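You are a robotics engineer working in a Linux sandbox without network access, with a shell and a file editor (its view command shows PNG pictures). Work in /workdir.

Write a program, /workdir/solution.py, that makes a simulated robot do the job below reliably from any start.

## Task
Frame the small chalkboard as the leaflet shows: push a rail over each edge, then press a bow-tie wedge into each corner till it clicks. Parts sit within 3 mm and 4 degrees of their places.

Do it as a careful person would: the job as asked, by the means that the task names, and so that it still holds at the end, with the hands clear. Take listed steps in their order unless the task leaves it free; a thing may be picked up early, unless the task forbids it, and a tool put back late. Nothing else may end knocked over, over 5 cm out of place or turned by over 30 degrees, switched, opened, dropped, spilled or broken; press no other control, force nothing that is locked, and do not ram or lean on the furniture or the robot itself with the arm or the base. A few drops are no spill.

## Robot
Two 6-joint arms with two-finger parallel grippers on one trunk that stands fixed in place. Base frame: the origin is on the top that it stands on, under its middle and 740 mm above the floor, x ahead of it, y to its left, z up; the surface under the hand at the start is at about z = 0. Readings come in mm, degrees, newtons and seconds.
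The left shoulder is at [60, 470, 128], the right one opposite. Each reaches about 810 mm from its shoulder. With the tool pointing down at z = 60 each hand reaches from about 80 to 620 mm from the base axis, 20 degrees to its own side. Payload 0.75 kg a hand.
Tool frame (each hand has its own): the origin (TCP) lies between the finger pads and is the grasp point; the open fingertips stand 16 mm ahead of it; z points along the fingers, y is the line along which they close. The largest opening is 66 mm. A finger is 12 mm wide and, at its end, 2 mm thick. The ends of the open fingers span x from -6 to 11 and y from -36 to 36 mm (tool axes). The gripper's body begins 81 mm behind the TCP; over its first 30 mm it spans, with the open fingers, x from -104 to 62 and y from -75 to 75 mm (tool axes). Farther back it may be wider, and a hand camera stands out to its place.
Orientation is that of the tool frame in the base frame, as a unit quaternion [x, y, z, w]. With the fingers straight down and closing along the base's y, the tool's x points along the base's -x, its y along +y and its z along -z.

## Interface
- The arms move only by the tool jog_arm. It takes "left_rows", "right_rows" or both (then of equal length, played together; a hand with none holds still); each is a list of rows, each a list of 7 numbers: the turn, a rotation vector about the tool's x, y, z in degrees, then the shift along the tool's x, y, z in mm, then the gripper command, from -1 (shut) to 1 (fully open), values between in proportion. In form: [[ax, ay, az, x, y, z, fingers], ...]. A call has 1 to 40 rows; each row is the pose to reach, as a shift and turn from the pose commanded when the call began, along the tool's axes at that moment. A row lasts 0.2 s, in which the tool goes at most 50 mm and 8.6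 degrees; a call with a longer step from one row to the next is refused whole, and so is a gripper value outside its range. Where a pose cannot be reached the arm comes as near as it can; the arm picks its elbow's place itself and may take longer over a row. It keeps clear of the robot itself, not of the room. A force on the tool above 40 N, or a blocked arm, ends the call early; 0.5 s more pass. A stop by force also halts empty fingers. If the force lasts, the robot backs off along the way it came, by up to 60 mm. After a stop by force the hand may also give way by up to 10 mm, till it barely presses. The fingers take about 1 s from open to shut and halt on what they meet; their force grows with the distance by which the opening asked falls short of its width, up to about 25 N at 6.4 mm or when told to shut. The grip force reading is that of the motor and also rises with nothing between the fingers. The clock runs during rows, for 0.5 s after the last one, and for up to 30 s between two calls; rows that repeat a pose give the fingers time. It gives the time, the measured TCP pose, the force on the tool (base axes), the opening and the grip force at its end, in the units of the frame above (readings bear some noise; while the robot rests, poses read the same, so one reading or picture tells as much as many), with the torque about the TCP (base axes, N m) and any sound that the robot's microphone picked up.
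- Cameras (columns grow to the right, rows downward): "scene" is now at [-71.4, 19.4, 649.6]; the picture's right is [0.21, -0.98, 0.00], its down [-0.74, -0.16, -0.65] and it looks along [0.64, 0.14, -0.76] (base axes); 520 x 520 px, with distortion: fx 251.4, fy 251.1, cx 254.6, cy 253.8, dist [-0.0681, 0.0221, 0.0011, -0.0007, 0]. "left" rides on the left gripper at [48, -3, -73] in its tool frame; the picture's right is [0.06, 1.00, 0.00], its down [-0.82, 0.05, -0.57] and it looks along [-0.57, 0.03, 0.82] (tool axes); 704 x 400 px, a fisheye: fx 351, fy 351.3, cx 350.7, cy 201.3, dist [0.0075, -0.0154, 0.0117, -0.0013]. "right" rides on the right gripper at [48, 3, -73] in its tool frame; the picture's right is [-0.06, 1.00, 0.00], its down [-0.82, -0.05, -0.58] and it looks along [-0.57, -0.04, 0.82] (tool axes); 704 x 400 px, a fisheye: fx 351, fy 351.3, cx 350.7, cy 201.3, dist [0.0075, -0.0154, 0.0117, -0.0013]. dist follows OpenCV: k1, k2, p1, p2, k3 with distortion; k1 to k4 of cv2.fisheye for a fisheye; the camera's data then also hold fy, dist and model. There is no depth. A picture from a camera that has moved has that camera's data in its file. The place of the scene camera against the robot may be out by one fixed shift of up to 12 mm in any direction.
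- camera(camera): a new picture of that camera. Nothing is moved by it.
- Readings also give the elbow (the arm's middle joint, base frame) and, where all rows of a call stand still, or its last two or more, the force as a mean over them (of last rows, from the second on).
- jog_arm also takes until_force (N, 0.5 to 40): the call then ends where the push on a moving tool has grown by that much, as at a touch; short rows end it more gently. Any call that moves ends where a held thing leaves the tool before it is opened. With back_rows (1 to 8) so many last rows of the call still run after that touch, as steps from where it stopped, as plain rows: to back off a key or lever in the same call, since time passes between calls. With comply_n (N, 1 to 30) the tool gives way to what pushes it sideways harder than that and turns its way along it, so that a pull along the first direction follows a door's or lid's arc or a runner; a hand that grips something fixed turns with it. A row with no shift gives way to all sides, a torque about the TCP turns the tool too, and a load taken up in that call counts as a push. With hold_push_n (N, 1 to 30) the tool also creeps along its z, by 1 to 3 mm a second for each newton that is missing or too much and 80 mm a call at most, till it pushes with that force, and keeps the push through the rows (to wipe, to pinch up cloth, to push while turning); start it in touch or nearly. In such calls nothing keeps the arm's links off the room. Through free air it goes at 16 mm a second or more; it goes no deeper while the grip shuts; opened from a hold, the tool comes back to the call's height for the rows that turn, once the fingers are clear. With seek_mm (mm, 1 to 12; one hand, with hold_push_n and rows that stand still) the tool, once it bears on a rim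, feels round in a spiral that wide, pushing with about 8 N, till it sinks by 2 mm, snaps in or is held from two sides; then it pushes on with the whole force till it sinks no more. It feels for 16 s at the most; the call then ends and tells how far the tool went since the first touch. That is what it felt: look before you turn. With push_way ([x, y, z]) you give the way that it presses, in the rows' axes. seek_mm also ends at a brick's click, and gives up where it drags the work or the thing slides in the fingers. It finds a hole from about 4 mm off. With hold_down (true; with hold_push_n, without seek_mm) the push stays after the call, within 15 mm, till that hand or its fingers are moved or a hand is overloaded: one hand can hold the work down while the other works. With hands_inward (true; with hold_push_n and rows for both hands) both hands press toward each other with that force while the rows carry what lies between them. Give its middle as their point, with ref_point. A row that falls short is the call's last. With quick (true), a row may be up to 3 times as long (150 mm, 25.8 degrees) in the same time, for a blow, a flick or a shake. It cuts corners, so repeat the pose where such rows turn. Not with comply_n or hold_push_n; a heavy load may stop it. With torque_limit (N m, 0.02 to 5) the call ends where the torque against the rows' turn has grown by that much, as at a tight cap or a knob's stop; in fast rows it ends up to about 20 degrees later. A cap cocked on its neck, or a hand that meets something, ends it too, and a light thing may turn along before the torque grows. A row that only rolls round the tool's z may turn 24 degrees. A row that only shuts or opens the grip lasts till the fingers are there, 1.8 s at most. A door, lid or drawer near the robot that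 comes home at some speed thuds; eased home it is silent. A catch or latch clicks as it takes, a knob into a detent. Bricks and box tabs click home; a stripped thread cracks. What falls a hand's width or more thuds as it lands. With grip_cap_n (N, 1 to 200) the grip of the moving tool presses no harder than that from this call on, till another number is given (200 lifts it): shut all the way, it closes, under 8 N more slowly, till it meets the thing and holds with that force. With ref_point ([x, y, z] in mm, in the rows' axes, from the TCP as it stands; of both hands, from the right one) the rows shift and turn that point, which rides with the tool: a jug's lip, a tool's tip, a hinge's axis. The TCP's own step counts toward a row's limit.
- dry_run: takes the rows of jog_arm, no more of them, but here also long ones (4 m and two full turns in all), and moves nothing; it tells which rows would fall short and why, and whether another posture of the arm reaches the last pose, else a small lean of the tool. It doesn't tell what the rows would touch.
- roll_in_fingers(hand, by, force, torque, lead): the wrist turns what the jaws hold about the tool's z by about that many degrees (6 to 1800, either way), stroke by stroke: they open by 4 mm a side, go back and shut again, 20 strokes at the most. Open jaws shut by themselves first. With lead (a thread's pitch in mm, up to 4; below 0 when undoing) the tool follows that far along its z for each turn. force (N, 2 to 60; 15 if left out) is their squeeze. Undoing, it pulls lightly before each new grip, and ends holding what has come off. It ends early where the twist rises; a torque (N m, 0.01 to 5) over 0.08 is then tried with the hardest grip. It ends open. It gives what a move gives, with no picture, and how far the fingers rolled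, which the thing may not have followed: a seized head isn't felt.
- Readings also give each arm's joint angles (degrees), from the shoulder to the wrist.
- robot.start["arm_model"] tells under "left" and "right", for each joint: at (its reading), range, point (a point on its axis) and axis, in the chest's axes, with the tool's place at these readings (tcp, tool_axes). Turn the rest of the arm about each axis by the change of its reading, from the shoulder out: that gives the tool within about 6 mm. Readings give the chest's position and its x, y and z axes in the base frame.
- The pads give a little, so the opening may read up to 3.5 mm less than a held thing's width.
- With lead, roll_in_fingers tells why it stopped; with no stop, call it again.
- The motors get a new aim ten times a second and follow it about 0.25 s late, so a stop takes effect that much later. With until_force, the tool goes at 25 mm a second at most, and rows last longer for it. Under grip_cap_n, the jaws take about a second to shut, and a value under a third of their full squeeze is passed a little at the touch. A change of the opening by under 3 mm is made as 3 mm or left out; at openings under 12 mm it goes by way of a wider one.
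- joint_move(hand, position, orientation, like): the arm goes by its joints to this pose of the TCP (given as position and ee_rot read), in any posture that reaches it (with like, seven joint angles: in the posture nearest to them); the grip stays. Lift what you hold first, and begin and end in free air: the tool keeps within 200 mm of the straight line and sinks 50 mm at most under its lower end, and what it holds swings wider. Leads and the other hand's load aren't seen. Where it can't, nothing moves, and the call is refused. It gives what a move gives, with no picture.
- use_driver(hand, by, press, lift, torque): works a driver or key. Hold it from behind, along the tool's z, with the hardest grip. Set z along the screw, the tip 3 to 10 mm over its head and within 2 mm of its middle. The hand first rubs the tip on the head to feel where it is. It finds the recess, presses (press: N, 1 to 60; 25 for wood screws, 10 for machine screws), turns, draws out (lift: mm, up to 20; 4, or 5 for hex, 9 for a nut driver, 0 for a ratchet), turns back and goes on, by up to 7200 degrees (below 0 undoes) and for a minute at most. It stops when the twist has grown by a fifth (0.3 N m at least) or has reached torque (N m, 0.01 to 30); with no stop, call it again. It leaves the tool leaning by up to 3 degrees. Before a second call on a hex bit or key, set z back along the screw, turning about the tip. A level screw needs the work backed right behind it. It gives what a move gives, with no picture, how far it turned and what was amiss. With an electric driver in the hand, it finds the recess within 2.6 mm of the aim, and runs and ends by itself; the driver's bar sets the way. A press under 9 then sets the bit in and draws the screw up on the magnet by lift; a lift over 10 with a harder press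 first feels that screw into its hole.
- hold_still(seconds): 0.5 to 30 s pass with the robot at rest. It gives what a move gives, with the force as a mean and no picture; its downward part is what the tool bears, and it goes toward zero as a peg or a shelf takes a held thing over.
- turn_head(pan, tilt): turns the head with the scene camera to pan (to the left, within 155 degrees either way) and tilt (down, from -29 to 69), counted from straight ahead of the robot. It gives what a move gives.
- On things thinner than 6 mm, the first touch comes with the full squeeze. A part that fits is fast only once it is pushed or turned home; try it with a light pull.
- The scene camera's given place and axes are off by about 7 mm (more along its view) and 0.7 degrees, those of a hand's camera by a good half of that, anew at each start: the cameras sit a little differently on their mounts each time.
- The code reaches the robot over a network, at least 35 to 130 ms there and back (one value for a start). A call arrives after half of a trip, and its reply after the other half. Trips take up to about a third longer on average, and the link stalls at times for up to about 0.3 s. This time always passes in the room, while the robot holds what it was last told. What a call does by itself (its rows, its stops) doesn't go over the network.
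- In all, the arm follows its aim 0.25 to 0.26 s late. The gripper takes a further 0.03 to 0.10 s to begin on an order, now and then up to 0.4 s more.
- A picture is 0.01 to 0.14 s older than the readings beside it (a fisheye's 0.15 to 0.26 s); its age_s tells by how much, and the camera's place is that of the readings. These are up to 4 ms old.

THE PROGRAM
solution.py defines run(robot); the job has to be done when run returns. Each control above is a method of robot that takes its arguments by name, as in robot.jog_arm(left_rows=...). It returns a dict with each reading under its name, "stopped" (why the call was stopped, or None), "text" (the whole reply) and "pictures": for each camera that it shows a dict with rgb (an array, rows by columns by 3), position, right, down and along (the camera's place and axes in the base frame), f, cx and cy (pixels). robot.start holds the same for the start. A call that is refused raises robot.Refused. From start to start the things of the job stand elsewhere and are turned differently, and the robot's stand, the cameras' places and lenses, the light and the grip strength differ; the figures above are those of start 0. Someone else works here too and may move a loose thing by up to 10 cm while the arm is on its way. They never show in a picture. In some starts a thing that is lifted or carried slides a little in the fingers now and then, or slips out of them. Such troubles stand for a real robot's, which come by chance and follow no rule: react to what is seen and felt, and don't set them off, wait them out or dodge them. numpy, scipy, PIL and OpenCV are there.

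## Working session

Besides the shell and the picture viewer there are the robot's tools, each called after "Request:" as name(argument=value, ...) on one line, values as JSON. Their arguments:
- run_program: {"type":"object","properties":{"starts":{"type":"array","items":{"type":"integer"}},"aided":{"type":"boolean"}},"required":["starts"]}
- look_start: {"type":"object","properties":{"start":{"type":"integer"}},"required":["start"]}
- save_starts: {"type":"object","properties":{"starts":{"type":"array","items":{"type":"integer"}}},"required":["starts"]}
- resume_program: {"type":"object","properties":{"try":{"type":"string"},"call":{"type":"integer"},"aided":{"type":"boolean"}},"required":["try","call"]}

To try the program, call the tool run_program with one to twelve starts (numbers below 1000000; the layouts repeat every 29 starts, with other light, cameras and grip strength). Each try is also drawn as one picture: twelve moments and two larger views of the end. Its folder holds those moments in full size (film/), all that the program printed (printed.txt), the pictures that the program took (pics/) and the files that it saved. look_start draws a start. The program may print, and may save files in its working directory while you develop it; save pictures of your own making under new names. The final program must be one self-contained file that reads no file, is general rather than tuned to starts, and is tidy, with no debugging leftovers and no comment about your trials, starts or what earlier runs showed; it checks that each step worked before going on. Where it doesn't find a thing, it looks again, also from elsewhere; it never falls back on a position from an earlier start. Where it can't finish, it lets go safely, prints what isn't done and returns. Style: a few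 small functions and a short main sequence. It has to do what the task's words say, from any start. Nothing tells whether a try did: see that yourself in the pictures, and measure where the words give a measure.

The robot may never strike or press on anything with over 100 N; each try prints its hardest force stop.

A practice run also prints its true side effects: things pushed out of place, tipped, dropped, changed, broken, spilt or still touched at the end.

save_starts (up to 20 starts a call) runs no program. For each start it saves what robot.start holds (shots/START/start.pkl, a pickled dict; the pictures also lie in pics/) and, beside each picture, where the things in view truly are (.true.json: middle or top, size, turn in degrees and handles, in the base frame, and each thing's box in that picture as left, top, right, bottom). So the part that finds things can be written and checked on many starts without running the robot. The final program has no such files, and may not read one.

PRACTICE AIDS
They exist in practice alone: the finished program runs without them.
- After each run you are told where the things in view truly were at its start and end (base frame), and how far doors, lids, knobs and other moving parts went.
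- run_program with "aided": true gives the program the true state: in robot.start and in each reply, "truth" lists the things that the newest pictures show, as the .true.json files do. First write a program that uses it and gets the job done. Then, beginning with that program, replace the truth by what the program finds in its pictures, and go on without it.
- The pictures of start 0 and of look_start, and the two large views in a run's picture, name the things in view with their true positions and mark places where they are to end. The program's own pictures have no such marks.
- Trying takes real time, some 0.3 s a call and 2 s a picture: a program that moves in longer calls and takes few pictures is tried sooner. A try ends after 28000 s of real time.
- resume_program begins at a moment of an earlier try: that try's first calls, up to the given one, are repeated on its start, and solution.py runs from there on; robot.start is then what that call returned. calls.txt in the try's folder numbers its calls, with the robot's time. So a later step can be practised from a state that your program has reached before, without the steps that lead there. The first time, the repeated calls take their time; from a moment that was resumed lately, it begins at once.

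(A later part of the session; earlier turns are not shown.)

View /workdir/dev/m1.png

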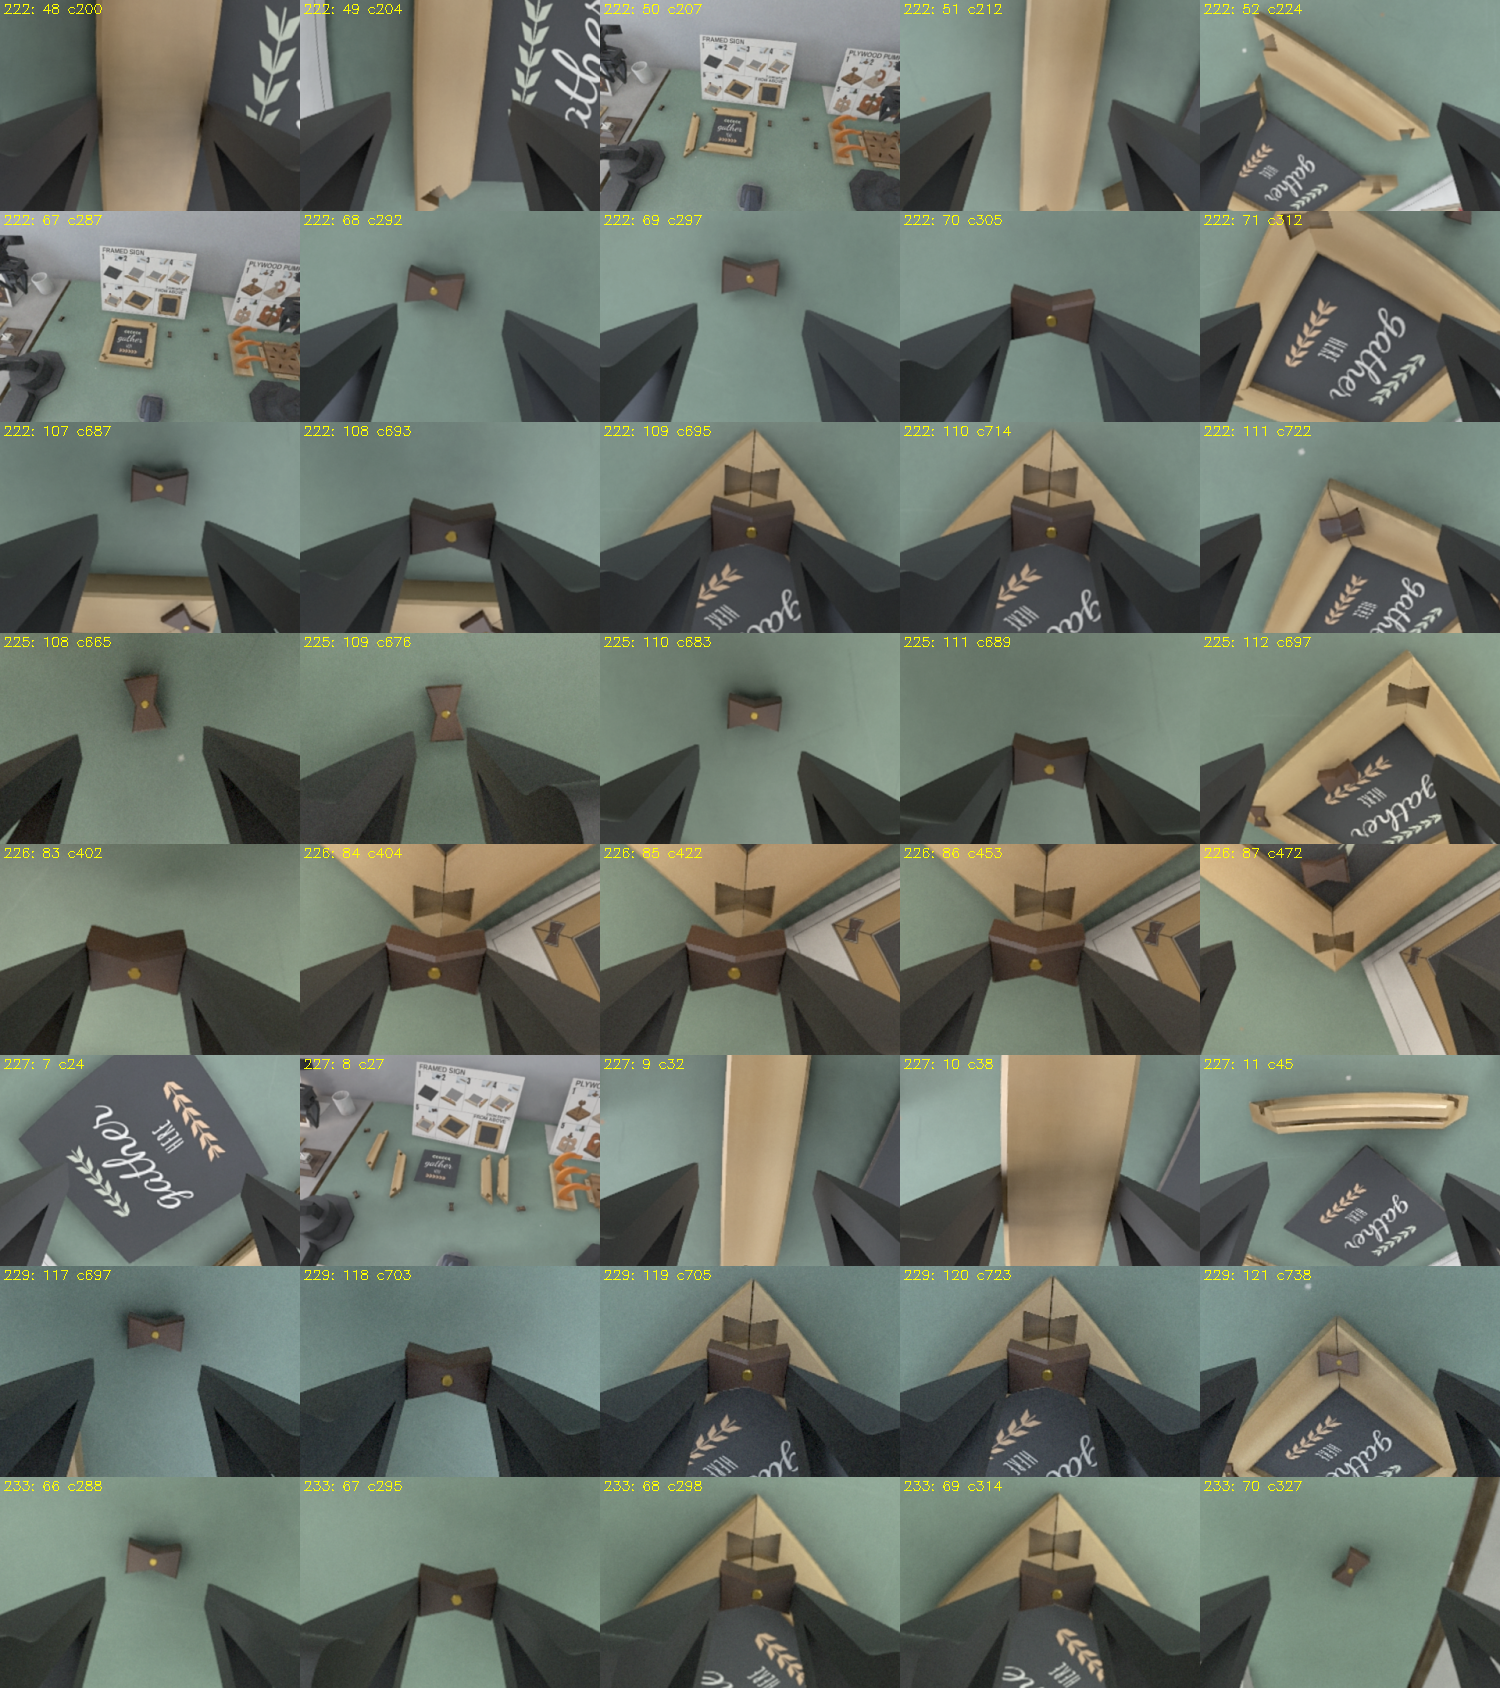

